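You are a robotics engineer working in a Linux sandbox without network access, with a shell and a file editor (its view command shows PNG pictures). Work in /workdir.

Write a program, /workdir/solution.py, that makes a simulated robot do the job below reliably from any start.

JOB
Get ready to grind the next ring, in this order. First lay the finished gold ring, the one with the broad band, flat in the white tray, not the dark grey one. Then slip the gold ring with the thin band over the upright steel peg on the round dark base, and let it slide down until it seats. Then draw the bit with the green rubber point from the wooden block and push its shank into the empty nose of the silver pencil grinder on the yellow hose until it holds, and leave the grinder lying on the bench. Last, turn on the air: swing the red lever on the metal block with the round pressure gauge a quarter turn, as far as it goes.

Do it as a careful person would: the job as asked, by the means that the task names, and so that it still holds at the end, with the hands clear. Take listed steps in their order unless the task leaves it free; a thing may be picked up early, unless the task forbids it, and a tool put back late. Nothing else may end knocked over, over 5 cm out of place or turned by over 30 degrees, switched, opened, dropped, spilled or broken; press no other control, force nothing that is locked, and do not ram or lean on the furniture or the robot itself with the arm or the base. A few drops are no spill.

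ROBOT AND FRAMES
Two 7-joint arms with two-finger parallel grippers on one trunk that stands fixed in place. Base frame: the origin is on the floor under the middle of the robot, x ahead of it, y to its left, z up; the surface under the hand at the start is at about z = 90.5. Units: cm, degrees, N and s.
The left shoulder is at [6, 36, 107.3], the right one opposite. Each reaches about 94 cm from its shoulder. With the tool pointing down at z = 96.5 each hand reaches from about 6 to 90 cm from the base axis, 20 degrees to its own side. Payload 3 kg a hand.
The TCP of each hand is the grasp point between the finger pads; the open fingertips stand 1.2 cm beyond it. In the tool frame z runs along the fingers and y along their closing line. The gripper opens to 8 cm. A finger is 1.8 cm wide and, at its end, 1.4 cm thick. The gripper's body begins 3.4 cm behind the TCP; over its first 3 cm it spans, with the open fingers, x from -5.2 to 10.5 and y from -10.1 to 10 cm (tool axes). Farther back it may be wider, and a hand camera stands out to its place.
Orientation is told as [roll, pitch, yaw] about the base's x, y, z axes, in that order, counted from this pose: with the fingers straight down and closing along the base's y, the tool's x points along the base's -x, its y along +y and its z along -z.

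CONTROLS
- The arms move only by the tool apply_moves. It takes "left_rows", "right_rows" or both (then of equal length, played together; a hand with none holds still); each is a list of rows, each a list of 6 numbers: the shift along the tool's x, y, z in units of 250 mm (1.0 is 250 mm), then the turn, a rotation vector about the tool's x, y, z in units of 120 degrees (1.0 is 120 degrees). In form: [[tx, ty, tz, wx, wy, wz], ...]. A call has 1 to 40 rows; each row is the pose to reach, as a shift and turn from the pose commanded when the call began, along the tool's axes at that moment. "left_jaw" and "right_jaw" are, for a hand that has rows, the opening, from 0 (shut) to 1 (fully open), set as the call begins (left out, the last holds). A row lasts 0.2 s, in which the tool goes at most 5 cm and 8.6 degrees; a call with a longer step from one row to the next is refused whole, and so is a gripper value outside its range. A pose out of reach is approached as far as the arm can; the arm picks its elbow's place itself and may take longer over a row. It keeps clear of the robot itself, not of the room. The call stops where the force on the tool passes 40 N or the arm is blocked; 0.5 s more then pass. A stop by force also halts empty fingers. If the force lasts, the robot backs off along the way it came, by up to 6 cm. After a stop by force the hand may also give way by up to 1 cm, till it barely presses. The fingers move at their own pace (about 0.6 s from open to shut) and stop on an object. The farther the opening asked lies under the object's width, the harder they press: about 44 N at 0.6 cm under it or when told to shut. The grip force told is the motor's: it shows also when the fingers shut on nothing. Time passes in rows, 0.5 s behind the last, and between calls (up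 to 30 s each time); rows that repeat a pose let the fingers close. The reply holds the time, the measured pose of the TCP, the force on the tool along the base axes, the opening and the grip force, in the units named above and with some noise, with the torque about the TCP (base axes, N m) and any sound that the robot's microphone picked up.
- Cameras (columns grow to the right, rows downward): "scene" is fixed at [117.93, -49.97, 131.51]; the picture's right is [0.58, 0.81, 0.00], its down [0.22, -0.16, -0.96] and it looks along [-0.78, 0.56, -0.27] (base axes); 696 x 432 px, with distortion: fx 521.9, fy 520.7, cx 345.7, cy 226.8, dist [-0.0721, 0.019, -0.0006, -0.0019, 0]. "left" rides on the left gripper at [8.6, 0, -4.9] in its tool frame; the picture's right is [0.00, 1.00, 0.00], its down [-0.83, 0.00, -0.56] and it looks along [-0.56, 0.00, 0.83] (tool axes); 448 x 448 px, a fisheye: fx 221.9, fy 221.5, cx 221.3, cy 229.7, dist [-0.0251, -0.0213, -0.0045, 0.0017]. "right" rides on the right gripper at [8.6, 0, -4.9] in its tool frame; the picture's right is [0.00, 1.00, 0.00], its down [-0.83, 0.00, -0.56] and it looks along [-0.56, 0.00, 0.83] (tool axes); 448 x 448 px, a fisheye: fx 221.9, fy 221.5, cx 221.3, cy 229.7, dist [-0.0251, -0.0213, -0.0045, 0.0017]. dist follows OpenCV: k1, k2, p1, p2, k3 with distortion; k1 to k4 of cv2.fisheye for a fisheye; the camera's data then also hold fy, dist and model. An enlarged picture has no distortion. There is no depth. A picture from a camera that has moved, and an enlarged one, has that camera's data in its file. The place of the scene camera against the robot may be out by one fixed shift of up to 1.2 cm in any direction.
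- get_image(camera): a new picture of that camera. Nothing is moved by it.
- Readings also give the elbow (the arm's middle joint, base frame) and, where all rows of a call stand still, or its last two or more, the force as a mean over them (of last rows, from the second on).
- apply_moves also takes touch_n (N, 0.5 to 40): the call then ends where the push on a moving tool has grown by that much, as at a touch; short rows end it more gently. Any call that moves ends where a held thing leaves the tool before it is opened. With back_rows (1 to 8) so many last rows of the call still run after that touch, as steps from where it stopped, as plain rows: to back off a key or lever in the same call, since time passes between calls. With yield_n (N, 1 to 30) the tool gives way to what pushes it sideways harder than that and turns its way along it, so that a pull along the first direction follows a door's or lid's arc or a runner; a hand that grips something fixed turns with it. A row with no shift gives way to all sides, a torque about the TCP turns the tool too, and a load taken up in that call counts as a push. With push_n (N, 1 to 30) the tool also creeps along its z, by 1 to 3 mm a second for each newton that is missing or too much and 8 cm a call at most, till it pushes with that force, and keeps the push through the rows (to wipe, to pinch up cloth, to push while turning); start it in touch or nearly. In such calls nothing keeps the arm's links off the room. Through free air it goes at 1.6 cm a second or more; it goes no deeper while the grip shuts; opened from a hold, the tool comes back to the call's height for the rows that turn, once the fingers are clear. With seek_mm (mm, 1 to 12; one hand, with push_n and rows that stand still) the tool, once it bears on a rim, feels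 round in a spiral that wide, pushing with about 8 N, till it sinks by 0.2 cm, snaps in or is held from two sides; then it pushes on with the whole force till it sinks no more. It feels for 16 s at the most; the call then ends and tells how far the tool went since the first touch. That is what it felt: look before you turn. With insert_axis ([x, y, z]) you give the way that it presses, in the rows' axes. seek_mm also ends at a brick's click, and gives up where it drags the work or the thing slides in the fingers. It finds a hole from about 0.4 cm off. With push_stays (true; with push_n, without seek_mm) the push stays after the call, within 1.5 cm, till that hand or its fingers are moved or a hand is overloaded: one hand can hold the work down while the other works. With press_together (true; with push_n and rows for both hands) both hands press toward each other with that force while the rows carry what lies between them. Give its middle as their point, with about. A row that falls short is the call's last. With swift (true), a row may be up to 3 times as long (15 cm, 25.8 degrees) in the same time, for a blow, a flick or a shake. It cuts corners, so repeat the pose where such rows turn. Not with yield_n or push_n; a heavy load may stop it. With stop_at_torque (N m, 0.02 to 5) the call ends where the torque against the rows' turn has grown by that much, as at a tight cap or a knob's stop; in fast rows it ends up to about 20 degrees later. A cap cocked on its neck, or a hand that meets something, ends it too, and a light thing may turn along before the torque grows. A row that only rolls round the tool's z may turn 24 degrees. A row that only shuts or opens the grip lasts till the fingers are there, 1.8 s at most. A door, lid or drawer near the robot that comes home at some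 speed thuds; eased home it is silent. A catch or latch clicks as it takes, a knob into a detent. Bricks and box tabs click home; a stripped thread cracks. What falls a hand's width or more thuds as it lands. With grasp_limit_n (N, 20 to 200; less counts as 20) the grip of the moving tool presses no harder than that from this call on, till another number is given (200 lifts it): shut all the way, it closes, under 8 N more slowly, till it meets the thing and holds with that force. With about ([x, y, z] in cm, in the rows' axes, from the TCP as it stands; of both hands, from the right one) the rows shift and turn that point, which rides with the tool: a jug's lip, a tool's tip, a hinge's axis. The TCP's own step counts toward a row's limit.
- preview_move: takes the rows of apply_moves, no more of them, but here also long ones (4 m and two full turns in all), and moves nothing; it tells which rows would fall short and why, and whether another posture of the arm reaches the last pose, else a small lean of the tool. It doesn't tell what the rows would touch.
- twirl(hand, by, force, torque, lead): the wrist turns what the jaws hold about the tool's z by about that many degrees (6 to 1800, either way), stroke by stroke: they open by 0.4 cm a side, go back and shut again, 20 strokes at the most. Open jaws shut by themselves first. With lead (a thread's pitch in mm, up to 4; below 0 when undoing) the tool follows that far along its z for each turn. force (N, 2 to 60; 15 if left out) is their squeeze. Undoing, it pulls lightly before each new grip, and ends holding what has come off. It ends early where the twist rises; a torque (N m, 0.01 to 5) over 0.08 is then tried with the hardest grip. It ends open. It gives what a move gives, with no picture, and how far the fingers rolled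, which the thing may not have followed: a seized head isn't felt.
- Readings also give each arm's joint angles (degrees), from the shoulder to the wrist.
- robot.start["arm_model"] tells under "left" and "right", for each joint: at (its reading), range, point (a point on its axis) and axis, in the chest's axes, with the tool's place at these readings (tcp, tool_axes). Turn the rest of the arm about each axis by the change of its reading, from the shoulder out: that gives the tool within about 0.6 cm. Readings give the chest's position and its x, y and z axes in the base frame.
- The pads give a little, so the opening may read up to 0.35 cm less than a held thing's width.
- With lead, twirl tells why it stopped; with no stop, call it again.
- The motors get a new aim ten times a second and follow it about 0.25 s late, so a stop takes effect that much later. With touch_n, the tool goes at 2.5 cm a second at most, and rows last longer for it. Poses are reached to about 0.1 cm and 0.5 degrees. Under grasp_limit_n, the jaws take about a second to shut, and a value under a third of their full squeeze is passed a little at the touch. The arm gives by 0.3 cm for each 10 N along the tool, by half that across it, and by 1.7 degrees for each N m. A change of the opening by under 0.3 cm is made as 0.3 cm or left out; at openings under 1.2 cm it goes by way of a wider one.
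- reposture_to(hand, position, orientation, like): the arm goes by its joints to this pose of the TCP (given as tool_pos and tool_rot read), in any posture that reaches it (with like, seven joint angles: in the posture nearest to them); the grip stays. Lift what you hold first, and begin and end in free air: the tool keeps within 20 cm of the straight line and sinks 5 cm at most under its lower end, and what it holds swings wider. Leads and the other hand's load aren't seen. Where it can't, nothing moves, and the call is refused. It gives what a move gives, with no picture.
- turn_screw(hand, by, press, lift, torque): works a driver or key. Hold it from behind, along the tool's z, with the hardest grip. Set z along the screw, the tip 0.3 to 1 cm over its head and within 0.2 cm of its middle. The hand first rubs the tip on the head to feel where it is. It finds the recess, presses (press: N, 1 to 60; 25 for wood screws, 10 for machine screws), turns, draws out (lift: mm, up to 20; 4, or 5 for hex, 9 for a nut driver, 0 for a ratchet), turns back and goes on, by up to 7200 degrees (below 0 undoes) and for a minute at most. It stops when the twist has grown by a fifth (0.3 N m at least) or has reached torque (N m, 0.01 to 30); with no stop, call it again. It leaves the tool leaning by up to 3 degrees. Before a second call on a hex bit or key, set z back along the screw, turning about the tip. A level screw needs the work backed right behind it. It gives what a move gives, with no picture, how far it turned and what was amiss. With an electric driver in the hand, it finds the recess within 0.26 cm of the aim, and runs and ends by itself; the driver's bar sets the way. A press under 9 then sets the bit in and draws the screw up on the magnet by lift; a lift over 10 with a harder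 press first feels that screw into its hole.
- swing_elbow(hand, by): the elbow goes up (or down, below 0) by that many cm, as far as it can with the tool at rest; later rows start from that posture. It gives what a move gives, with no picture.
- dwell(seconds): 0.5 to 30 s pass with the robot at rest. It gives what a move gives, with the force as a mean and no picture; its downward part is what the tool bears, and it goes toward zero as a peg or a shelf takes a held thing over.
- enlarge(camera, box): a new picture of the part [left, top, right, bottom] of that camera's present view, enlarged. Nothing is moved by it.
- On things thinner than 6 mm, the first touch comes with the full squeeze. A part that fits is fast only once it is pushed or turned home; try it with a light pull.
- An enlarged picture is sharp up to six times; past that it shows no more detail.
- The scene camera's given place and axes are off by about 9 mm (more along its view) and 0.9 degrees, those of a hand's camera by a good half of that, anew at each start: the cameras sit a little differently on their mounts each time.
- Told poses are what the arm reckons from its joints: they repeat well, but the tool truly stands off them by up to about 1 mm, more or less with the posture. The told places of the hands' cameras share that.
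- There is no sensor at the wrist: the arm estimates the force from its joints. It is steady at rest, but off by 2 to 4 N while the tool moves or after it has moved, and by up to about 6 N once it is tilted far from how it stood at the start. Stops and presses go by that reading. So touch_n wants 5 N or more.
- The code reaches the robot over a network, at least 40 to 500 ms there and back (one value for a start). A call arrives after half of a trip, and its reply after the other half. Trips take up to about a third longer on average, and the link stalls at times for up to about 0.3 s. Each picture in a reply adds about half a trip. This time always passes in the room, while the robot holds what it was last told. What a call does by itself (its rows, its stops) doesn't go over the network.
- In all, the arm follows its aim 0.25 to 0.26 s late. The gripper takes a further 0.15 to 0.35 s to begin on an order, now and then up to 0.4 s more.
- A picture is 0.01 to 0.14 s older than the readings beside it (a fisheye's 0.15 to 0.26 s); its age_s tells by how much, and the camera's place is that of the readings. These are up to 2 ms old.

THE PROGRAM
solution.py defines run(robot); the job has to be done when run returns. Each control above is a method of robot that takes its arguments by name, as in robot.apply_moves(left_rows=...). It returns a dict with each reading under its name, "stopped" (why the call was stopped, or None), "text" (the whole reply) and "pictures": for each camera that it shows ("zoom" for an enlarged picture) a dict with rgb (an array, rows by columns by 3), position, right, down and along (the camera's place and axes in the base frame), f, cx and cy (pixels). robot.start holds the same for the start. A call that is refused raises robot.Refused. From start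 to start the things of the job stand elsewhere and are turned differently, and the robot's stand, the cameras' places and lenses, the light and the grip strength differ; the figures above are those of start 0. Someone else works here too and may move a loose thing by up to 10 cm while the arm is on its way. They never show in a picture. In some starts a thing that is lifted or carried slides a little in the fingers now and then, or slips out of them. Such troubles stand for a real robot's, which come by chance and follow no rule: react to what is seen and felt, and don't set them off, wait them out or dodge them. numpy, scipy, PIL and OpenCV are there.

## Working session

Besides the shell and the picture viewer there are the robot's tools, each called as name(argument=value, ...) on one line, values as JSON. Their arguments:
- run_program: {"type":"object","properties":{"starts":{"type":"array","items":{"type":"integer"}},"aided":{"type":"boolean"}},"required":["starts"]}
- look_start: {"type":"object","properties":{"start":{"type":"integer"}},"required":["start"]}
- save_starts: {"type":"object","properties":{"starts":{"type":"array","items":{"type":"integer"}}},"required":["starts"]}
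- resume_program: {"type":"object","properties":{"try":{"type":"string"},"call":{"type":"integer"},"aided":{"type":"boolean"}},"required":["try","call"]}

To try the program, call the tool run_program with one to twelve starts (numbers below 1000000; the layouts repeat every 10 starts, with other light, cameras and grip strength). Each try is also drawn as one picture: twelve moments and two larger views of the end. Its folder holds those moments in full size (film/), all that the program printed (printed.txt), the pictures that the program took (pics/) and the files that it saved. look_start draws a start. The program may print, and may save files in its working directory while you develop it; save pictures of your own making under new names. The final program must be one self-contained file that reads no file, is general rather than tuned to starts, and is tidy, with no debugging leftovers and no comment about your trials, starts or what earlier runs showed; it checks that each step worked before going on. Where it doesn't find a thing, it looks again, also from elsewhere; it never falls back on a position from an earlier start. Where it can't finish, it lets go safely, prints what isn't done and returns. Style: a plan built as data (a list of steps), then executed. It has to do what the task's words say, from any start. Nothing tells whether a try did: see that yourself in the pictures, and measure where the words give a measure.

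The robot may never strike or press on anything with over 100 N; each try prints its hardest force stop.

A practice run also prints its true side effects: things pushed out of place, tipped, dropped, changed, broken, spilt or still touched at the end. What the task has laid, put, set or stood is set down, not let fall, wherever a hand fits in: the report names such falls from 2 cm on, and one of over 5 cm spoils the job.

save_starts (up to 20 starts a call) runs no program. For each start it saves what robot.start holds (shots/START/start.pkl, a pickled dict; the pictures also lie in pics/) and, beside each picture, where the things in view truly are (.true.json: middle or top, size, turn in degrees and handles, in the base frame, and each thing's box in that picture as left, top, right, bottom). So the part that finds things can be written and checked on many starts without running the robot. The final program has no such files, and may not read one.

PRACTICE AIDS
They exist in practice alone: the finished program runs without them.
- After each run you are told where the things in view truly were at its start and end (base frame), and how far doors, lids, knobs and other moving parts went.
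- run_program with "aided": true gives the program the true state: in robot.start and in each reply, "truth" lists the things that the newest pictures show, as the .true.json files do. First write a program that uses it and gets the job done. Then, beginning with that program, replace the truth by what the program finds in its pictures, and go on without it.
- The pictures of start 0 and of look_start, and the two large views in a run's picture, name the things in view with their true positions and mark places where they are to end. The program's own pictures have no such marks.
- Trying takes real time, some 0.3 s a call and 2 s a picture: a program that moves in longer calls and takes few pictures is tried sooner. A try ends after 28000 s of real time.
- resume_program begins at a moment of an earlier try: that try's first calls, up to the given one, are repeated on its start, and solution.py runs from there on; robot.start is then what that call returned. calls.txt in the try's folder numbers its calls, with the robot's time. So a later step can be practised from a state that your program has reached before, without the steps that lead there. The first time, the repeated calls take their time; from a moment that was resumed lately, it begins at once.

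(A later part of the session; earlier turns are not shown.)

```bash
cd /workdir; ls; ls runs | tail -20; wc -l src/*
```

```text
__pycache__
dev
pics
runs
shots
solution.py
src
start0
v
027_start54
027_start55
028_start54
028_start56
028_start57
028_start58
028_start60
028_start62
029_start58
030_start56
030_start57
030_start58
031_start56
031_start57
031_start58
032_start56
033_start64
033_start65
033_start66
033_start67
   24 src/00_head.py
  213 src/10_view.py
   69 src/20_calib.py
   93 src/30_fit.py
   73 src/35_shapes.py
   74 src/40_search.py
  190 src/45_measure.py
  230 src/50_hand.py
  524 src/60_job.py
   47 src/70_plan.py
 1537 total
```

```bash
cd /workdir; cat src/00_head.py src/50_hand.py
```

```text
"""Gets the bench ready for grinding: lays the broad ring in the white tray, slips the thin ring over the peg, pushes
the green bit into the pencil grinder and turns on the air. Units are cm, degrees and N, in the robot's base frame."""

import copy
from collections import namedtuple
from itertools import product

import cv2
import numpy as np
from scipy.optimize import least_squares
from scipy.spatial.transform import Rotation

BENCH_Z = 90.5


class Setback(Exception):
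    """Something didn't work out this time."""


def require(condition, otherwise):
    if not condition:
        raise Setback(otherwise)


# ---------------------------------------------------------------- the hands

CAMERA_AXES = np.array([[0.0, 1.0, 0.0], [-0.827, 0.0, -0.5622], [-0.5622, 0.0, 0.827]])
STILL = [[0.0] * 6] * 3
CLEAR = 12.3  # over the bench, the height of a TCP whose fingers pass over the peg and the gauge
WIDTHS = {"ring": (1.75, 2.35), "bit": (0.35, 0.75), "grinder": (1.25, 1.75), "fallen thing": (0.1, 4.3)}

# Parts of the bench that a hand can come down on, by their middle and half size.
Area = namedtuple("Area", "middle half")
NEAR_PART, FAR_PART, RIGHT_PART = Area((50, 19), (21, 41)), Area((83, 11), (12, 20)), Area((62, -20), (24, 20))
OPEN_PART = Area((50, 24), (8, 16))

# For each hand: where it waits, the spot that it learns its camera's mount from, and the places and leans from which
# that camera overlooks its side of the bench.
Beat = namedtuple("Beat", "rest spot stations")
BEATS = {"left": Beat((52, 34, 112), (53, 21), [((44, 44, 116), -10), ((44, 20, 116), -10), ((44, -2, 116), -10),
                                                ((68, 8, 116), 5), ((64, 36, 116), 5)]),
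         "right": Beat((42, -42, 122), (52, -16), [((50, -12, 116), -5), ((62, -16, 116), 8)])}
OTHER_STANDPOINTS = [(0, 0, 0), (4, 6, -2), (-4, -3, 1)]
# The (yaw, lean, roll) of the tool and the camera's distance for the pictures that show how the camera is mounted.
MOUNT_POSES = [((-70, 0, 0), 24), ((-30, -30, 0), 22), ((0, -5, 22), 25), ((0, -15, 0), 32), ((0, 12, 0), 26),
               ((0, -5, -22), 25), ((70, 0, 0), 24)]


def pinching(point, axes):
    """The TCP's place at which the lowest edge of the fingertips is on this point."""
    return point - axes @ [np.clip(-3 * axes[2, 0], -0.9, 0.9), 0, 1.2]


class Hand:
    """One arm with its gripper and camera."""

    def __init__(self, robot, side, readings):
        self.robot, self.side, self.readings, self.beat = robot, side, readings, BEATS[side]
        self.lens = robot.start["pictures"][side]
        self.eye = self.to_tool(self.lens["position"])
        self.mount, self.cast, self.bench = None, 0.0, BENCH_Z
        self.overview, self.surveys = [], 0
        self.load, self.taken_at = None, None

    def reading(self, name):
        return np.array(self.readings[f"{self.side}_{name}"], float)

    @property
    def place(self):
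        return self.reading("tool_pos")

    @property
    def axes(self):
        return Rotation.from_euler("xyz", self.reading("tool_rot"), degrees=True).as_matrix() @ FINGERS_DOWN

    @property
    def width(self):
        return float(self.reading("width"))

    def to_tool(self, points):
        return (np.asarray(points, float) - self.place) @ self.axes

    def from_tool(self, points):
        return self.place + np.asarray(points, float) @ self.axes.T

    def over(self, point, height):
        """The point at this height over the bench."""
        return at_height(point, self.bench + height)

    def rows(self, places, axes=None, stride=4.0, turn=7.5):
        """Rows along straight lines through these places, turning to `axes` on the way to the first."""
        swing = Rotation.from_matrix(np.eye(3) if axes is None else self.axes.T @ axes).as_rotvec(degrees=True)
        rows, start = [], np.zeros(6)
        for goal in (np.r_[self.to_tool(place), swing] for place in places):
            count = int(np.ceil(max(1, np.linalg.norm((goal - start)[:3]) / stride, np.linalg.norm((goal - start)[3:]) / turn)))
            rows += (np.linspace(start, goal, count + 1)[1:] / np.repeat([25, 120], 3)).tolist()
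            start = goal
        return rows

    def play(self, rows, opening=None, **options):
        options[f"{self.side}_rows"] = rows
        if opening is not None:
            options[f"{self.side}_jaw"] = opening / 8
        reply = self.robot.apply_moves(**options)
        self.readings.update(reply)
        return reply

    def move(self, place, axes=None, stride=4.0, turn=7.5, **options):
        """A straight move; returns why it stopped early, if it did."""
        rows = self.rows([place], axes, stride, turn)
        for _ in range(len(rows) // 39):
            stopped = self.play(rows[:39], **options)["stopped"]
            if stopped:
                return stopped
            rows = self.rows([place], axes, stride, turn)
        return self.play(rows[:39] + rows[:39][-1:], **options)["stopped"]

    def go(self, place, axes=None, within=0.6, **options):
        """A straight move that has to arrive."""
        stopped = self.move(place, axes, **options)
        require(not stopped, f"the {self.side} hand stopped: {stopped}")
        require(np.linalg.norm(self.place - place) < within, f"the {self.side} hand can't reach {np.round(place)}")

    def settle(self, place, axes=None, **options):
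        for _ in range(3):
            self.go(place, axes, **options)
            if np.linalg.norm(self.place - place) < 0.05:
                break

    def feel(self, place, touch=8.0, stride=0.4):
        """Creeps towards a place; returns whether it touched something on the way."""
        return bool(self.move(place, stride=stride, touch_n=touch))

    def touch_down(self, place):
        """Comes down till it touches, which is expected about at this place; an early touch is tried more firmly."""
        if not self.feel(place + UP * 0.7):
            self.feel(place - UP * 0.9, touch=5.0, stride=0.09)
            if self.place[2] > place[2] + 0.13:
                self.feel(place - UP * 0.9, touch=7.0, stride=0.09)

    def rise(self):
        if self.place[2] < self.bench + CLEAR - 0.3:
            self.go(self.over(self.place, CLEAR), within=1.5, stride=2.0)

    def travel(self, place, axes=None, **options):
        """To a place in the free air above the bench, by way of a clear height."""
        self.rise()
        if axes is not None and abs(heading(-axes[:, 0]) - heading(-self.axes[:, 0])) > 170:
            self.go(self.place, facing(), within=5.0)
        self.go(place, axes, within=5.0, stride=2.5 if self.load else 4.0, **options)

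    def park(self):
        if apart(self.place, self.beat.rest) > 1:
            self.rise()
            if self.place[2] < self.beat.rest[2] + 5:
                self.move(self.place - self.axes[:, 2] * 6, stride=2.5)
            self.travel(np.array(self.beat.rest, float), facing())

    def holds(self, thing):
        return self.load == thing and WIDTHS[thing][0] < self.width < WIDTHS[thing][1]

    def take(self, thing):
        self.play(STILL, 0.0)
        self.load, self.taken_at = thing, (self.place, self.axes)
        require(self.holds(thing), f"the fingers didn't close on the {thing}")

    def pinch(self, point, axes, opening):
        """Brings the open fingers down around a point on a surface; returns whether their tips got down to it."""
        place = pinching(point, axes)
        self.travel(self.over(place, CLEAR), axes, opening=opening)
        if not self.feel(place + UP * 2.5, stride=0.5):
            self.touch_down(place)
        return self.place[2] < place[2] + 0.3

    def release(self):
        opening = self.width + 1.3
        require(any(not self.play(STILL, opening)["stopped"] for _ in range(3)), "the fingers don't open")
        self.load = None

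    def set_down(self, place, axes):
        """Lowers the load, from above, till it is borne about where this pose puts it, and lets go."""
        self.travel(self.over(place, CLEAR), axes, turn=5.0)
        self.touch_down(place)
        held = self.holds(self.load)
        self.release()
        self.rise()
        return held

    def put_back(self):
        """Leaves the hand empty, with whatever it still holds set down where it was taken."""
        if self.load and self.width > 0.1:
            self.set_down(*self.taken_at)
        self.load = None

    def take_picture(self, box=None):
        if box is None:
            picture = self.robot.get_image(camera=self.side)["pictures"][self.side]
        else:
            picture = self.robot.enlarge(camera=self.side, box=box)["pictures"]["zoom"]
        return View({**picture, "position": self.from_tool(self.eye)}, self.mount, self.cast)

    def look(self, point, radius):
        """An enlarged picture of what lies within `radius` of a point."""
        right, down, ahead = CAMERA_AXES @ self.axes.T
        whole = View({**self.lens, "position": self.from_tool(self.eye), "right": right, "down": down, "along": ahead}, self.mount)
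        half = int(np.clip(whole.focal[0] * np.arctan2(radius, np.linalg.norm(point - whole.eye)), 24, 125))
        u, v = np.clip(np.round(whole.project(point)), half, len(whole.rgb) - half).astype(int).tolist()
        return self.take_picture([u - half, v - half, u + half, v + half])

    def calibrate(self):
        """Learns how the camera sits on the hand, the bench's height and its tone, from several looks at one spot."""
        spot, pictures = self.over(self.beat.spot, 0), []
        for angles, distance in MOUNT_POSES:
            axes = facing(*angles)
            ray = unit(CAMERA_AXES[2] - 0.14 * CAMERA_AXES[1])
            self.travel(spot - axes @ (self.eye + ray * distance), axes)
            pictures.append(self.take_picture([106, 85, 336, 315]).picture)
        self.mount, self.bench = fit_mount(pictures, spot)
        self.cast = bench_tone([View(picture, self.mount) for picture in pictures], spot)

    def survey(self):
        """Overlooks the hand's side of the bench, each time from other standpoints."""
        shift, views = OTHER_STANDPOINTS[self.surveys % len(OTHER_STANDPOINTS)], []
        self.surveys += 1
        for station, lean in self.beat.stations:
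            self.travel(np.add(station, shift, dtype=float), facing(0, lean))
            views.append(self.take_picture())
        self.overview = views

    def likely(self, pattern, area, count=1):
        """Where the last survey shows a pattern in a part of the bench."""
        if not self.overview:
            self.survey()
        return search(pattern, self.overview, self.over(area.middle, 0), np.array(area.half), count)

    def find(self, name, patterns, areas, confirm, count=2):
        """What `confirm` makes of the first likely place at which it sees the thing from close by."""
        for _ in OTHER_STANDPOINTS:
            for area, pattern in product(areas, patterns):
                for place, yaw in self.likely(pattern, area, count):
                    found = confirm(place, yaw)
                    if found is not None:
                        return found
            self.overview = []
        raise Setback(f"the {name} can't be found")

    def spot(self, pattern, point, radius, play):
        """A close look at a point, and the pattern's place and heading within `play` of it, if it shows there."""
        view = self.look(point, radius)
        for place, yaw in search(pattern, [view], self.over(point, 0), play):
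            return view, place, yaw
        return view, None, None
```

```bash
cd /workdir; cat src/60_job.py src/70_plan.py
```

```text
# ---------------------------------------------------------------- the job

SHOULDER, WRIST, REACH, TWIST = np.array([6.0, 36.0, 107.3]), 21.0, 77.0, 138.0
GRIPPER_BOXES = np.array([[(-5.2, -10, -30), (5.2, 10, -3.4)], [(0, -2.5, -30), (10.5, 2.5, -3.4)]])
RING_OPENING, BIT_OPENING = 3.4, 1.6
GRINDER_GRIP = 6.8  # from the nose, ahead of the throttle collar
CROSSWISE_DEPTH = 0.95  # how far beyond the TCP a bit taken off the bench lies across the fingers
GIVE = 0.08  # cm for each N with which the two hands press on each other
HOME_SHANK = 1.8  # no more of the shank than this shows when the bit is home


def gap(points, low, high):
    """The least distance of points from a box."""
    return np.linalg.norm(np.maximum(np.maximum(low - points, points - high), 0), axis=1).min(initial=9.0)


class Job:
    """The actions and checks that the plan is made of. An action is skipped where its end is already reached."""

    def __init__(self, robot):
        readings = dict(robot.start)
        self.left, self.right = Hand(robot, "left", readings), Hand(robot, "right", readings)
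        self.laid_at = self.peg = self.lever = self.shut_yaw = None
        self.bit = self.nose = self.nose_at_rest = None
        self.crosswise = self.bit_let_go = self.grinder_laid = False

    # -- getting ready, and carrying on after a setback

    def calibrate(self):
        for hand, other in ((self.left, self.right), (self.right, self.left)):
            if hand.mount is None:
                other.park()
                hand.calibrate()
        self.right.park()

    def calibrated(self):
        return self.left.mount is not None and self.right.mount is not None

    def regroup(self):
        """A bit held across the fingers shifts unseen, so after a setback it is set down and taken anew."""
        for hand in (self.left, self.right):
            hand.overview = []
            hand.rise()
        if not self.right.holds("grinder"):
            self.right.put_back()
        if self.left.load and not (self.left.holds("ring") or self.left.holds("bit") and not self.crosswise):
            self.clear_hands()

    def clear_hands(self):
        self.put_grinder_back()
        for hand in (self.right, self.left):
            hand.put_back()
            hand.park()

    # -- room for the left hand

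    def roomiest(self, point, options, opening):
        """Of these (axes, cost) options for pinching at a point, the axes that keep best within reach and off the peg
        and the tray, and the room that they leave."""
        hand, things = self.left, [np.zeros((0, 3))]
        for post, _ in hand.likely(PEG, NEAR_PART):
            foot = self.peg if self.peg is not None and apart(self.peg, post) < 2.5 else hand.over(post, 0)
            things += [*turned(foot, UP, [(PEG_BASE, 3.55), *[(z, 0.65) for z in np.linspace(2, PEG_HEIGHT, 8)]])]
        for middle, yaw in hand.likely(TRAY, NEAR_PART):
            corners = tray_parts(hand.over(middle, 0), yaw)[0][0][1]
            things += [*np.linspace(corners, np.roll(corners, 1, 0), 20)]
        things, fingers = np.concatenate(things), np.array([0.9, opening / 2 + 1.4, 1.1])

        def rated(axes, cost):
            place = pinching(point, axes)
            near = (things - place) @ axes
            reach = REACH - apart(place - axes[:, 2] * WRIST, SHOULDER)
            twist = TWIST - abs(heading(-axes[:, 0]) - heading(point - SHOULDER))
            over_bench = place[2] + axes[2] @ GRIPPER_BOXES[1, 1] - hand.bench
            room = min(reach, twist, over_bench, *[gap(near, *box) for box in GRIPPER_BOXES])
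            finger_room = gap(near, fingers * [-1, -1, -4], fingers)
            return 20 * min(room, 0.7) + min(room, 3) + 8 * min(finger_room, 1) - cost, axes, min(room, finger_room)

        return max((rated(*option) for option in options), key=lambda rating: rating[0])[1:]

    def upright(self, point, stub=None):
        """Axes with the fingers straight down that suit a ring at this point, so that no pad meets its stub."""
        options = [(facing(yaw), abs(yaw) / 200 + (0 if stub is None else max(abs(wrap(yaw - stub, 180)) - 20, 0) / 10))
                   for yaw in range(-90, 91, 10)]
        return self.roomiest(point, options, RING_OPENING)[0]

    def move_clear(self, grips):
        """Takes a fallen thing by the first grip for which the fingers get down, lays it on a bare spot, and returns
        that spot. A grip is a point, the headings allowed for the hand, its opening, and its heading at the spot."""
        hand = self.left
        spots = hand.likely(CLEARING, OPEN_PART)
        require(spots, "the bench has no bare spot")
        for point, yaws, opening, yaw_there in grips:
            options = [(facing(yaw, lean), abs(yaw) / 100 + abs(lean) / 10)
                       for yaw, lean in product(wrap(yaws), (0, 20, 30, -20, -40))]
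            axes, room = self.roomiest(point, options, opening)
            if room >= 0 and hand.pinch(point, axes, opening):
                hand.take("fallen thing")
                axes = spin(UP, yaw_there - heading(-axes[:, 0])) @ axes
                require(hand.set_down(pinching(spots[0][0], axes), axes), "it has slipped out again")
                return spots[0][0]
        self.make_room(*grips[0][:3])
        raise Setback("the fingers don't get down beside what has fallen")

    def make_room(self, point, yaws, opening):
        """Wipes just over a fallen thing with the shut fingers, from its free side, to nudge aside what hems it in."""
        hand = self.left
        axes, room = self.roomiest(point, [(facing(yaw), abs(yaw) / 100) for yaw in wrap(yaws)], 0.0)
        for way in (axes[:, 1], -axes[:, 1]):
            if room > 0.6 and hand.pinch(point - way * (opening / 2 + 1.2), axes, 0.0):
                hand.go(hand.place + UP * 0.8, stride=1.0)
                hand.feel(hand.place + way * (opening + 1.8))
                return

    # -- the rings

    def ring_near(self, place, radius, band):
        """The ring with this band that lies about there, on the bench or on the peg's base, and the picture of it."""
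        view, place, _ = self.left.spot(RING, place, radius, radius - 1.2)
        if place is None:
            return None
        raised = view.on_level(view.project(place), place[2] + PEG_BASE)
        ring = measure_ring(view, [self.left.over(place, 0.1), self.left.over(raised, PEG_BASE)])
        return (ring, view) if ring and same_band(ring, band) else None

    def straddle_ring(self, ring, view, band):
        """Brings the fingers down on both sides of a ring; returns whether there is room to."""
        hand = self.left
        hand.go(hand.over(ring.middle, CLEAR), self.upright(hand.over(ring.middle, 0), stub_heading(view, ring)))
        if hand.feel(hand.over(ring.middle, 4.0), stride=0.5):
            return False
        seen = self.ring_near(ring.middle, 2.2, band)
        require(seen, "the ring is no longer there")
        hand.settle(hand.over(seen[0].middle, 3.2))
        hand.touch_down(hand.over(seen[0].middle, 1.2))
        return hand.place[2] < hand.bench + 1.8

    def pick_ring(self, band):
        """Takes the ring with this band. If it lies badly, it is first moved clear."""
        hand = self.left
        if hand.holds("ring"):
            return

        def posts_near(place):
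            return [post for post, _ in hand.likely(PEG, NEAR_PART) if apart(post, place) < 6.8]

        def confirm(place, _=None):
            yaw = sum(np.clip(heading(post - place), -90, 90) for post in posts_near(place))
            hand.travel(hand.over(place, CLEAR), facing(yaw), opening=RING_OPENING)
            return self.ring_near(place, 2.8, band)

        ring, view = hand.find("ring", [RING], [NEAR_PART], confirm, count=4)
        if posts_near(ring.middle):
            self.find_peg()
        if posts_near(ring.middle) or not self.straddle_ring(ring, view, band):
            point = hand.over(ring.middle, PEG_BASE if ring.middle[2] > hand.bench + 1.2 else 0)
            choices = [range(-135, 136, 15), (-90, 90), (-135, 45), (-45, 135)]
            seen = confirm(self.move_clear([(point, np.array(yaws), 2.9, 0) for yaws in choices]))
            require(seen and self.straddle_ring(*seen, band), "the ring has rolled away")
        hand.take("ring")
        hand.go(hand.place + UP * 2.5, stride=1.0)
        if not same_band(self.held_ring(), band):
            hand.put_back()
            raise Setback("that was the other ring")

    def held_ring(self):
        """The ring in the fingers. Where it doesn't stand out from what is behind it, the hand turns and looks again."""
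        hand = self.left
        for turn in (0, 45, -45):
            if turn:
                hand.travel(hand.over(hand.place, CLEAR), facing(heading(hand.place - SHOULDER) + turn))
            require(hand.holds("ring"), "the ring has slipped out")
            foot, fingers = hand.from_tool([0, 0, 1.35]), finger_parts(hand.place, hand.axes, hand.width)
            ring = measure_ring(hand.look(foot, 2.0), [foot], -hand.axes[:, 2], fingers, rise=0.3, tilt=0.1)
            if ring and angle_between(ring.axis, -hand.axes[:, 2]) < 20:
                return ring
        hand.put_back()
        raise Setback("the ring sits badly in the fingers")

    def pose_for_ring(self, ring, middle):
        """The pose that holds the ring level, with its middle there."""
        level = turn_onto(ring.axis, UP) if angle_between(ring.axis, UP) > 4 else np.eye(3)
        return middle + level @ (self.left.place - ring.middle), level @ self.left.axes

    def tray_near(self, place):
        view, place, yaw = self.left.spot(TRAY, place, 11.0, 3.0)
        return None if place is None else measure_tray(view, self.left.over(place, 0), yaw)

    def lay_in_tray(self):
        hand = self.left

        def confirm(place, _):
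            hand.travel(hand.over(place, CLEAR), self.upright(hand.over(place, 0.3)))
            return self.tray_near(place)

        middle = hand.over(hand.find("white tray", [TRAY], [NEAR_PART], confirm).place, 0.3 + BROAD_BAND / 2)
        require(hand.set_down(*self.pose_for_ring(self.held_ring(), middle)), "the ring slipped out over the tray")
        self.laid_at = middle

    def ring_lies_in_tray(self):
        if self.laid_at is None or self.left.load:
            return False
        self.left.travel(self.left.over(self.laid_at, CLEAR))
        tray, seen = self.tray_near(self.laid_at), self.ring_near(self.laid_at, 3.0, BROAD_BAND)
        return bool(tray and seen and (np.abs((seen[0].middle - tray.place) @ spin(UP, tray.yaw)) < [5.4, 3.4, 1.2]).all())

    def peg_near(self, place):
        hand = self.left
        view, place, _ = hand.spot(PEG, hand.over(place, 3.0), 6.0, 2.0)
        return None if place is None else measure_peg(view, hand.over(place, 0), finger_parts(hand.place, hand.axes, 0.0))

    def find_peg(self):
        def confirm(place, _):
            self.left.travel(self.left.over(place, CLEAR), facing())
            return self.peg_near(place)

        self.peg = self.left.find("peg", [PEG], [NEAR_PART], confirm)

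    def slip_over_peg(self):
        hand = self.left
        self.find_peg()
        for _ in range(3):
            ring = self.held_ring()
            place, axes = self.pose_for_ring(ring, self.peg + UP * (PEG_HEIGHT + 1.6))
            far = apart(place, hand.place) > 1.0 or angle_between(axes[:, 2], hand.axes[:, 2]) > 3
            hand.settle(place, axes, stride=1.5)
            if not far:
                break
            self.peg = self.peg_near(self.peg)
            require(self.peg is not None, "the peg is no longer there")
        hand.feel(place - UP * 4.4, touch=6.0, stride=0.3)
        require(hand.place[2] < place[2] - 2.6, "the ring caught on the top of the peg")
        hand.release()
        hand.rise()

    def ring_sits_on_peg(self):
        hand = self.left
        if hand.load:
            return False
        self.find_peg()
        seat = self.peg + UP * 4.6
        post = [(turned(self.peg, UP, [(5.8, 0.76), (PEG_HEIGHT, 0.61)]), None)]
        ring = measure_ring(hand.look(seat, 2.2), [seat], hidden=post, shift=0.06, rise=0.4, tilt=0.06)
        return bool(ring and apart(ring.middle, seat) < 0.3 and ring.middle[2] < seat[2] + 0.7)

    # -- the bit and the grinder

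    def find_air_block(self):
        """The grinder's hose starts at the block, so the lever on it tells where the grinder can be held up."""
        if self.lever is None:
            self.left.park()
            self.find_lever()

    def bit_near(self, place, _=None):
        """The bit that stands or lies about there, from looks from two sides."""
        hand, outward = self.left, heading(place - SHOULDER)
        for _ in range(2):
            views = []
            for side in (-35, 35):
                hand.travel(hand.over(place, 12.5) - 3 * along(outward), facing(outward + side, 15), opening=2.5)
                views.append(hand.look(place, 4.2))
            place, aim = green_spot(views), place
            if place is None or np.linalg.norm(place - aim) > 8:
                return None
            if place[2] > hand.bench + 3.2:
                return measure_bit(views, place, [-UP], BIT_STANDING, shift=0.2, tilt=(0.05, 0.05))
            if np.linalg.norm(place - aim) < 1.5:
                break
        flat = measure_bit(views, place, map(along, range(0, 360, 15)), BIT_LENGTH, shift=0.35, tilt=(0.12, 0.025))
        slopes = [unit(flat.axis + UP * rise) for rise in (0, 0.2, -0.2, 0.4, -0.4)] if flat else []
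        return measure_bit(views, place, slopes, BIT_LENGTH, shift=0.2, tilt=(0.1, 0.045))

    def take_bit(self):
        hand = self.left
        if hand.holds("bit"):
            return
        self.put_grinder_back()
        self.right.park()
        bit = hand.find("green bit", [BIT, FALLEN_BIT], [FAR_PART, NEAR_PART], self.bit_near, count=1)
        self.crosswise = bit.axis[2] > -0.8
        if self.crosswise:
            self.pick_bit_up(bit)
        else:
            self.draw_bit(bit)
        hand.go(hand.over(hand.place, CLEAR + 2), stride=2.0)
        require(hand.holds("bit"), "the bit has slipped out")

    def draw_bit(self, bit):
        hand = self.left
        hand.go(bit.tip + UP * 2.8, facing(heading(bit.tip - SHOULDER), 22), stride=2.5)
        head = bit.tip + bit.axis * 0.95
        bit = measure_bit([hand.look(head, 2.5)], head, [bit.axis], BIT_STANDING, shift=0.12, tilt=(0.02, 0.02))
        require(bit, "the bit is no longer there")
        grip = bit.tip + bit.axis * 0.75
        hand.settle(grip + UP * 2.5)
        require(not hand.feel(grip), "something is in the fingers' way")
        hand.take("bit")
        self.bit = Rod(hand.to_tool(bit.tip) * [1, 0, 1], unit(bit.axis @ hand.axes * [1, 0, 1]))
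        hand.go(hand.place - hand.axes @ self.bit.axis * 3.0, stride=0.5)

    def straddle_head(self, bit):
        """Brings the fingers down beside a lying bit's head, shank across them; returns whether there is room to."""
        head = self.left.over(bit.tip + bit.axis * 0.9, 0)
        axes, room = self.roomiest(head, [(facing(heading(-bit.axis)), 0)], BIT_OPENING)
        flat = abs(bit.axis[2]) < 0.11 and bit.tip[2] < head[2] + 0.55
        return room > 0.6 and flat and self.left.pinch(head, axes, BIT_OPENING)

    def pick_bit_up(self, bit):
        """Takes a fallen bit by its head. If it lies badly, it is first moved clear, by its sides or its ends."""
        hand, yaws = self.left, heading(bit.axis) + np.array([0, 180])

        def under(length, aside=0.0):
            point = bit.tip + bit.axis * length + across(bit.axis)[0] * aside
            return at_height(point, max(point[2] - 0.4, hand.bench))

        if not self.straddle_head(bit):
            grips = [(under(length), yaws, BIT_OPENING, 90) for length in (1.0, 3.4, 2.2)]
            grips += [(under(BIT_LENGTH / 2, aside), yaws + 90, BIT_LENGTH + 0.8, 0) for aside in (0, 0.55, -0.55)]
            bit = self.bit_near(self.move_clear(grips))
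            require(bit and self.straddle_head(bit), "the bit has rolled away")
        hand.take("bit")
        self.bit = Rod(np.array([hand.to_tool(bit.tip)[0], 0.0, CROSSWISE_DEPTH]), np.array([1.0, 0.0, 0.0]))

    def find_grinder(self):
        hand = self.right

        def confirm(tip, yaw):
            hand.travel(hand.over(tip - along(yaw) * 4.8, 16.0), facing(yaw, -15), opening=3.4)
            middle = tip - along(yaw) * 7.0
            view = hand.look(middle, 11.0)
            for tip, yaw in search(GRINDER, [view], hand.over(tip, 0), 3.0):
                return measure_grinder(view, hand.over(tip, 1.0), yaw)

        return hand.find("grinder", [GRINDER], [Area(self.lever.place + [-4, 24, 0], (20, 14))], confirm)

    def take_grinder(self):
        hand = self.right
        if hand.holds("grinder"):
            return
        self.left.park()
        nose = self.find_grinder()
        grip = nose.tip - nose.axis * GRINDER_GRIP
        hand.go(hand.over(grip, 5.0), facing(heading(nose.axis)), stride=3.0)
        hand.touch_down(hand.over(grip, 1.2))
        require(hand.place[2] < hand.bench + 1.9, "the fingers don't get down beside the grinder")
        hand.go(hand.place + UP * 0.1)
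        self.grinder_laid = False
        hand.take("grinder")
        self.nose = Rod(hand.to_tool(nose.tip) * [1, 0, 1], unit(nose.axis @ hand.axes * [1, 0, 1]))
        self.nose_at_rest = self.nose_at_rest or self.nose_now()
        hand.go(hand.place + UP * 6, stride=1.5)
        require(hand.holds("grinder"), "the grinder has slipped out")

    def put_grinder_back(self):
        """Lays a held grinder where it first lay."""
        if self.right.holds("grinder"):
            self.left.park()
            rest, level = self.nose_at_rest, facing(heading(self.nose_at_rest.axis))
            axes = turn_onto(level @ self.nose.axis, rest.axis) @ level
            self.grinder_laid = self.right.set_down(rest.tip - axes @ self.nose.tip, axes)

    def nose_now(self):
        return Rod(self.right.from_tool(self.nose.tip), self.right.axes @ self.nose.axis)

    def sight_nose(self, wide=False):
        """Takes the nose's place in the right hand anew, from a look with the left camera, and returns that view."""
        right, nose = self.right, self.nose_now()
        view = self.left.look(nose.tip - nose.axis * 0.5, 4.0 if wide else 2.6)
        slips = product((0, -0.6, 0.6, -1.2, 1.2, -1.8), (0, -5, 5, -10, 10)) if wide else [(0, 0)]
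        turns = [(slide, spin(right.axes[:, 1], pitch)) for slide, pitch in slips]
        nose = measure_nose(view, [Rod(right.place + turn @ (nose.tip + nose.axis * slide - right.place), turn @ nose.axis)
                                   for slide, turn in turns])
        if nose is None:
            self.put_grinder_back()
            raise Setback("the grinder's nose isn't where the hand held it")
        self.nose = Rod(right.to_tool(nose.tip), nose.axis @ right.axes)
        return view

    def sight_bit(self):
        hand = self.left
        require(hand.holds("bit"), "the bit has slipped out")
        if self.crosswise:
            return True
        view = hand.look(hand.from_tool(self.bit.tip + self.bit.axis * 2.2), 3.0)
        bit = measure_held_bit(view.seen_from(hand.place, hand.axes), self.bit)
        self.bit = bit or self.bit
        return bit is not None

    def before_nose(self, distance, axes=None):
        """The left hand's pose that has the shank's end this far before the nose, in line with it."""
        nose = self.nose_now()
        if axes is None:
            axes = frame_of(-nose.axis, [0.0, 0.57, -0.82]) @ frame_of(self.bit.axis, SIDEWAYS).T
        return nose.tip + nose.axis * distance - axes @ (self.bit.tip + self.bit.axis * BIT_LENGTH), axes

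    def line_up(self):
        """A bit held along the fingers meets the nose from the left; one held across them meets it from ahead."""
        left, right = self.left, self.right
        if self.crosswise:
            right.go(right.over(self.lever.place + [-11, 26, 0], 16.0), facing(0, 0, 58), stride=1.5, turn=5.0)
        else:
            right.go(right.over(self.lever.place + [-8, 24, 0], 12.5), facing(90, 35), stride=1.5, turn=5.0)
        place, axes = self.before_nose(3.5)
        left.go(place - axes[:, 2] * 6, axes, stride=3.0)
        left.go(place, stride=2.0)
        self.sight_nose(wide=True)
        if np.linalg.norm(self.nose.tip) < GRINDER_GRIP - 1.5:
            self.put_grinder_back()
            raise Setback("the grinder has slid back in the fingers")
        self.sight_bit()
        _, axes = self.before_nose(1.2)
        for distance in (1.2, 1.6, 2.2, 0.9):
            left.settle(*self.before_nose(distance, axes), stride=1.5)
            self.sight_nose()
            if self.sight_bit() and np.linalg.norm(self.before_nose(distance, axes)[0] - left.place) < 0.4:
                break
        return axes

    def find_bore(self, axes):
        """Touches the nose lightly, each time where the bore is likeliest, till the shank goes deeper than it does on
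        the nose's face. Along the pads, where a bit can slide, its place is less sure than across them."""
        hand, axis, face = self.left, self.nose_now().axis, [0.08]
        grid = np.mgrid[-0.8:0.81:0.04, -0.4:0.41:0.04].reshape(2, -1).T
        offsets = grid @ [np.cross(axes[:, 1], axis), axes[:, 1]]
        odds = np.exp(-np.linalg.norm(grid / [0.14, 0.08], axis=1))
        for _ in range(24):
            hand.settle(self.before_nose(0.5, axes)[0] + offsets[odds.argmax()], axes, stride=0.5)
            hand.feel(hand.place - axis * 1.7, touch=6.0, stride=0.12)
            require(hand.holds("bit"), "the bit has slipped out")
            reached = hand.place - self.before_nose(0.0, hand.axes)[0]
            depth = -reached @ axis
            away = np.linalg.norm(offsets - reached - axis * depth, axis=1)
            if depth > 0.75:
                odds *= 0.002 + ramp(away, 0.35, 0.55)
            elif depth < np.median(face) + 0.19:
                odds *= 0.04 + ramp(away, 0.07, 0.16) * ramp(away, 0.65, 0.5)
                face.append(depth)
            else:
                return
            hand.go(hand.place + axis * (depth + 0.9), stride=0.6)
        raise Setback("the shank doesn't find the bore")

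    def push_bit_home(self):
        hand, axes = self.left, self.line_up()
        axis = self.nose_now().axis
        try:
            self.find_bore(axes)
            idle = hand.reading("wrist_force")
            reply = hand.play(hand.rows([hand.place - axis * 2.6], stride=0.1), touch_n=20)
            require("snap" in (reply.get("heard") or ""), "the bit didn't snap in")
            hand.move(hand.place + axis * GIVE * max((hand.reading("wrist_force") - idle) @ axis, 0), stride=0.5)
            self.bit_let_go = True
            hand.release()
        finally:
            hand.move(hand.place + axis * 3.0, stride=1.0)

    def bit_is_home(self):
        if self.left.load or not self.bit_let_go:
            return False
        if self.right.holds("grinder") and bare_shank(self.sight_nose(wide=True), self.nose_now()) < HOME_SHANK:
            return True
        self.clear_hands()
        self.bit_let_go = self.lying_grinder_has_bit()
        return self.bit_let_go

    def lay_grinder_down(self):
        if not self.grinder_laid:
            self.take_grinder()
            self.put_grinder_back()
        require(self.grinder_laid, "the grinder slipped out")

    def grinder_is_laid(self):
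        return self.grinder_laid and self.lying_grinder_has_bit()

    def lying_grinder_has_bit(self):
        nose = self.find_grinder()
        head = nose.tip + nose.axis * 2.1
        return self.right.look(head, 3.0).tint("green", Plan(head, 0.5, 0.05, head[2]).points).mean() > 0.2

    # -- the air

    def lever_near(self, middle):
        view, middle, yaw = self.right.spot(LEVER, middle, 5.0, 2.0)
        return None if middle is None else measure_lever(view, middle, yaw)

    def find_lever(self):
        hand = self.right

        def confirm(middle, _):
            hand.travel(middle + [-6.0, 6.0, 12.0], facing(-20))
            return self.lever_near(middle)

        self.lever = hand.find("red lever", [LEVER], [RIGHT_PART], confirm)
        if self.shut_yaw is None:
            self.shut_yaw = self.lever.yaw

    def swing_lever(self):
        """Pushes the lever round, near its end, with a corner of the shut fingers."""
        hand = self.right
        self.find_lever()
        about = spin(UP, self.shut_yaw + 90)
        axes = about @ spin([0, 1, 0], -4) @ spin([1, 0, 0], 12) @ facing(-90)

        def pushing(angle, clearance=0.0):
            corner = self.lever.place + 4.2 * along(self.shut_yaw + angle) - (0.5 + clearance) * along(self.shut_yaw + angle + 90)
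            return corner - about @ [1.4, 0.9, 0.75] - axes[:, 2] * 1.25

        done = max(wrap(self.lever.yaw - self.shut_yaw), 0)
        hand.go(pushing(done, 0.8) + about @ [-1, 0, 9], axes, opening=0.0)
        hand.go(pushing(done, 0.8) + UP * 2.5, stride=2.0)
        try:
            require(not hand.feel(pushing(done, 0.8), stride=0.5), "something is in the fingers' way")
            arc = [pushing(angle) for angle in np.linspace(done, max(done, 80), 9)]
            if not hand.play(hand.rows(arc, stride=0.5), touch_n=20)["stopped"]:
                hand.feel(pushing(90, -0.6), touch=10.0, stride=0.1)
                hand.move(pushing(90, 0.6), stride=1.0)
        finally:
            hand.move(hand.place + about @ [-1, 0, 9])

    def air_is_on(self):
        self.find_lever()
        return wrap(self.lever.yaw - self.shut_yaw) > 87.5


# ---------------------------------------------------------------- the plan

Step = namedtuple("Step", "aim actions check")
PLAN = [
    Step("learn how the cameras sit on the hands", [(Job.calibrate,)], Job.calibrated),
    Step("lay the broad ring flat in the white tray",
         [(Job.pick_ring, BROAD_BAND), (Job.lay_in_tray,)], Job.ring_lies_in_tray),
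    Step("slip the thin ring over the peg", [(Job.pick_ring, THIN_BAND), (Job.slip_over_peg,)], Job.ring_sits_on_peg),
    Step("push the green bit into the grinder's nose",
         [(Job.find_air_block,), (Job.take_bit,), (Job.take_grinder,), (Job.push_bit_home,)], Job.bit_is_home),
    Step("leave the grinder lying on the bench", [(Job.lay_grinder_down,)], Job.grinder_is_laid),
    Step("turn on the air", [(Job.swing_lever,)], Job.air_is_on),
]
TRIES = 10


def carry_out(job, step, mishaps):
    """Tries a step till its check holds, now and then from empty hands; returns whether it does."""
    for attempt in range(TRIES):
        try:
            if attempt:
                job.regroup()
                if step.check(job):
                    return True
                if attempt % 3 == 0:
                    job.clear_hands()
            for action, *arguments in step.actions:
                action(job, *arguments)
            require(step.check(job), "the check failed")
            return True
        except mishaps as why:
            print(f"Setback while trying to {step.aim}: {why}")
    return False


def run(robot):
    job, mishaps, left_to_do = Job(robot), (Setback, robot.Refused), list(PLAN)
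    while left_to_do and carry_out(job, left_to_do[0], mishaps):
        left_to_do.pop(0)
    for _ in range(3):
        try:
            job.regroup()
            job.clear_hands()
            break
        except mishaps as why:
            print(f"Setback while clearing the hands: {why}")
    print("Not done: " + "; ".join(step.aim for step in left_to_do) if left_to_do else "All done.")
```

```bash
cd /workdir; cat dev/lg.sh; cat dev/x_dropring2.py; cat dev/build.sh; cat dev/dbg2.py; ls runs/033_start65; cat runs/033_start65/printed.txt; echo; cat runs/033_start66/printed.txt; echo; cat runs/033_start64/printed.txt
```

```text
#!/bin/bash
# dev/lg.sh run from-pattern nlines [width] : compact log
sed -n "/$2/,\$p" runs/$1/dbg.txt | grep -v 'get_image\|search ((\|search ()\|pencil air\| enlarge' | sed -E "s/'(left|right)_rows': //; s/'(left|right)_jaw'/jaw/; s/ t [0-9.]+$//; s/stopped in row [0-9]+ \((left|right) hand\): the force on the tool changed.*/TOUCH/; s/( q[0-9.]+){5,}/ q../; s/T green rubber point/T/; s/, / /g" | awk '/^      T/{printf "%s", substr($0,6); next} {printf "\n%s",$0}' | cut -c1-${4:-150} | head -${3:-60}


# ---- dev: let rings fall while they are carried, then carry on
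_D=[]
def _dropper(band):
    st={}
    def drop(job):
        if st: return
        h=job.left; r=np.random.default_rng(int(abs(h.mount[0])*1e6)+len(_D)); _D.append(1)
        p=h.over((r.uniform(38,56),r.uniform(-3,42)),CLEAR); h.travel(p); w=along(r.uniform(0,360))
        h.play(h.rows([p+w*8],stride=2.0),h.width+1.3); h.load=None; st[1]=1; h.play(STILL*3); h.go(h.place+UP*10); h.take_picture(); say('DROP',band,p); job.regroup()
    return Step('drop',[(Job.pick_ring,band),(drop,)],lambda j:bool(st))
PLAN[1:]=[*[_dropper(BROAD_BAND) for _ in range(3)],PLAN[1],*[_dropper(THIN_BAND) for _ in range(3)],PLAN[2]]
TRIES=3
#!/bin/bash
# dev/build.sh [extra dev files]  -> debug build;   dev/build.sh final -> clean build
cd /workdir; if [ "$1" = final ]; then cat src/[0-9]*.py > solution.py; else cat src/[0-9]*.py "$@" dev/dbg2.py > solution.py; fi; python3 -m py_compile solution.py; wc -l solution.py


# ---- dev only
import pickle,functools,sys
_F=open('dbg.txt','w'); _N=[0]; _K=[0]
def say(*a): print(*a,file=_F,flush=True)
np.set_printoptions(suppress=True,precision=2,linewidth=250)
class Spy:
    def __init__(s,robot): s._r=robot; s.start=robot.start; s.Refused=robot.Refused; s.truth={}; s.last={}
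    def __getattr__(s,n):
        def call(**kw):
            rep=getattr(s._r,n)(**kw); _N[0]+=1
            if n not in('get_image','enlarge','preview_move'):
                hs=[h for h in('left','right') if h+'_rows' in kw or kw.get('hand')==h] or ['left','right']
                say(_N[0],hs[0][0].upper(),{k:(np.round(v,2).tolist() if 'rows' not in k or k=='back_rows' else len(v)) for k,v in kw.items() if k!='hand'},*[f"{rep[h+'_tool_pos']} {rep[h+'_tool_rot']} F{rep[h+'_wrist_force']} w{rep[h+'_width']}" for h in hs],rep['stopped'] or '',rep.get('heard',''),'t',rep['time_s'])
            else: say(_N[0],n,kw)
            if 'seek_mm' in kw: say('   TEXT',rep['text'][:900].replace('\n',' | '),[k for k in rep if not k.startswith(('left','right'))])
            for t in rep.get('truth') or []:
                if 'centre' in t and t['name'] in('rough ring','broad cast ring','green rubber point','pencil air grinder','white ring tray'):
                    k=(t['centre'],t.get('tilt'))
                    if s.last.get(t['name'])!=k: say('      T',t['name'],*k)
                    s.last[t['name']]=k
            return rep
        return call
def _short(v):
    if isinstance(v,View): return 'view'
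    if isinstance(v,(tuple,list)): return '('+' '.join(map(_short,v))+')'
    return f'{v:.2f}' if isinstance(v,float) else str(v)
def _log(f):
    @functools.wraps(f)
    def g(*a,**k):
        r=f(*a,**k); say('   ',f.__name__,_short(r)); return r
    return g
for _n in 'search measure_ring stub_heading measure_peg measure_tray green_spot measure_bit measure_held_bit measure_grinder measure_nose bare_shank measure_lever fit_mount'.split(): globals()[_n]=_log(globals()[_n])
_fit=fit_outline; _FITS=[]
def fit_outline(shape,start,spread,views,coarsest=12.0):
    x,q=_fit(shape,start,spread,views,coarsest); _F.write(f' q{q:.2f}')
    for v in views: _FITS.append((getattr(v,'n',0),q,shape(x)))
    return x,q
_take=Hand.take_picture; _VIEWS={}
def _tp(self,box=None):
    v=_take(self,box); v.n=_N[0]; _VIEWS[v.n]=dict(pic=v.picture,mount=self.mount,cast=self.cast,place=self.place,axes=self.axes,width=self.width,side=self.side,bench=self.bench,truth=dict(self.robot.last)); return v
Hand.take_picture=_tp
_init=Setback.__init__
def _sb(self,*a): _init(self,*a); say('!!!',*a)
Setback.__init__=_sb
_run=run
def run(robot):
    spy=Spy(robot)
    if len(robot.start.get('pictures') or [])<2:
        spy.start={**robot.dwell(seconds=.5),'pictures':{s:robot.get_image(camera=s)['pictures'][s] for s in ('left','right')}}
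    try: _run(spy)
    finally: pickle.dump((_VIEWS,_FITS),open('views.pkl','wb'))
_bn=Job.before_nose
def _bn2(job,distance,axes=None):
    r=_bn(job,distance,axes)
    if distance==0: say('   DEPTH %.2f'%((r[0]-job.left.place)@job.nose_now().axis),'off',(job.left.place-r[0])@np.array([np.cross(axes[:,1],job.nose_now().axis),axes[:,1]]).T)
    return r
Job.before_nose=_bn2
calls.txt
dbg.txt
film
film.png
pics
printed.txt
solution.py
views.pkl
Setback while trying to drop: the fingers don't get down beside what has fallen
Setback while trying to drop: the fingers don't get down beside what has fallen
Setback while trying to drop: the fingers don't get down beside what has fallen
Setback while trying to drop: the fingers don't get down beside what has fallen
Setback while trying to drop: the fingers don't get down beside what has fallen
Not done: drop; lay the broad ring flat in the white tray; drop; drop; drop; slip the thin ring over the peg

Setback while trying to drop: the fingers don't get down beside what has fallen
Setback while trying to drop: the ring can't be found
Setback while trying to drop: the ring can't be found
Setback while trying to drop: the ring can't be found
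Not done: drop; slip the thin ring over the peg

Setback while trying to drop: the ring is no longer there
All done.
```

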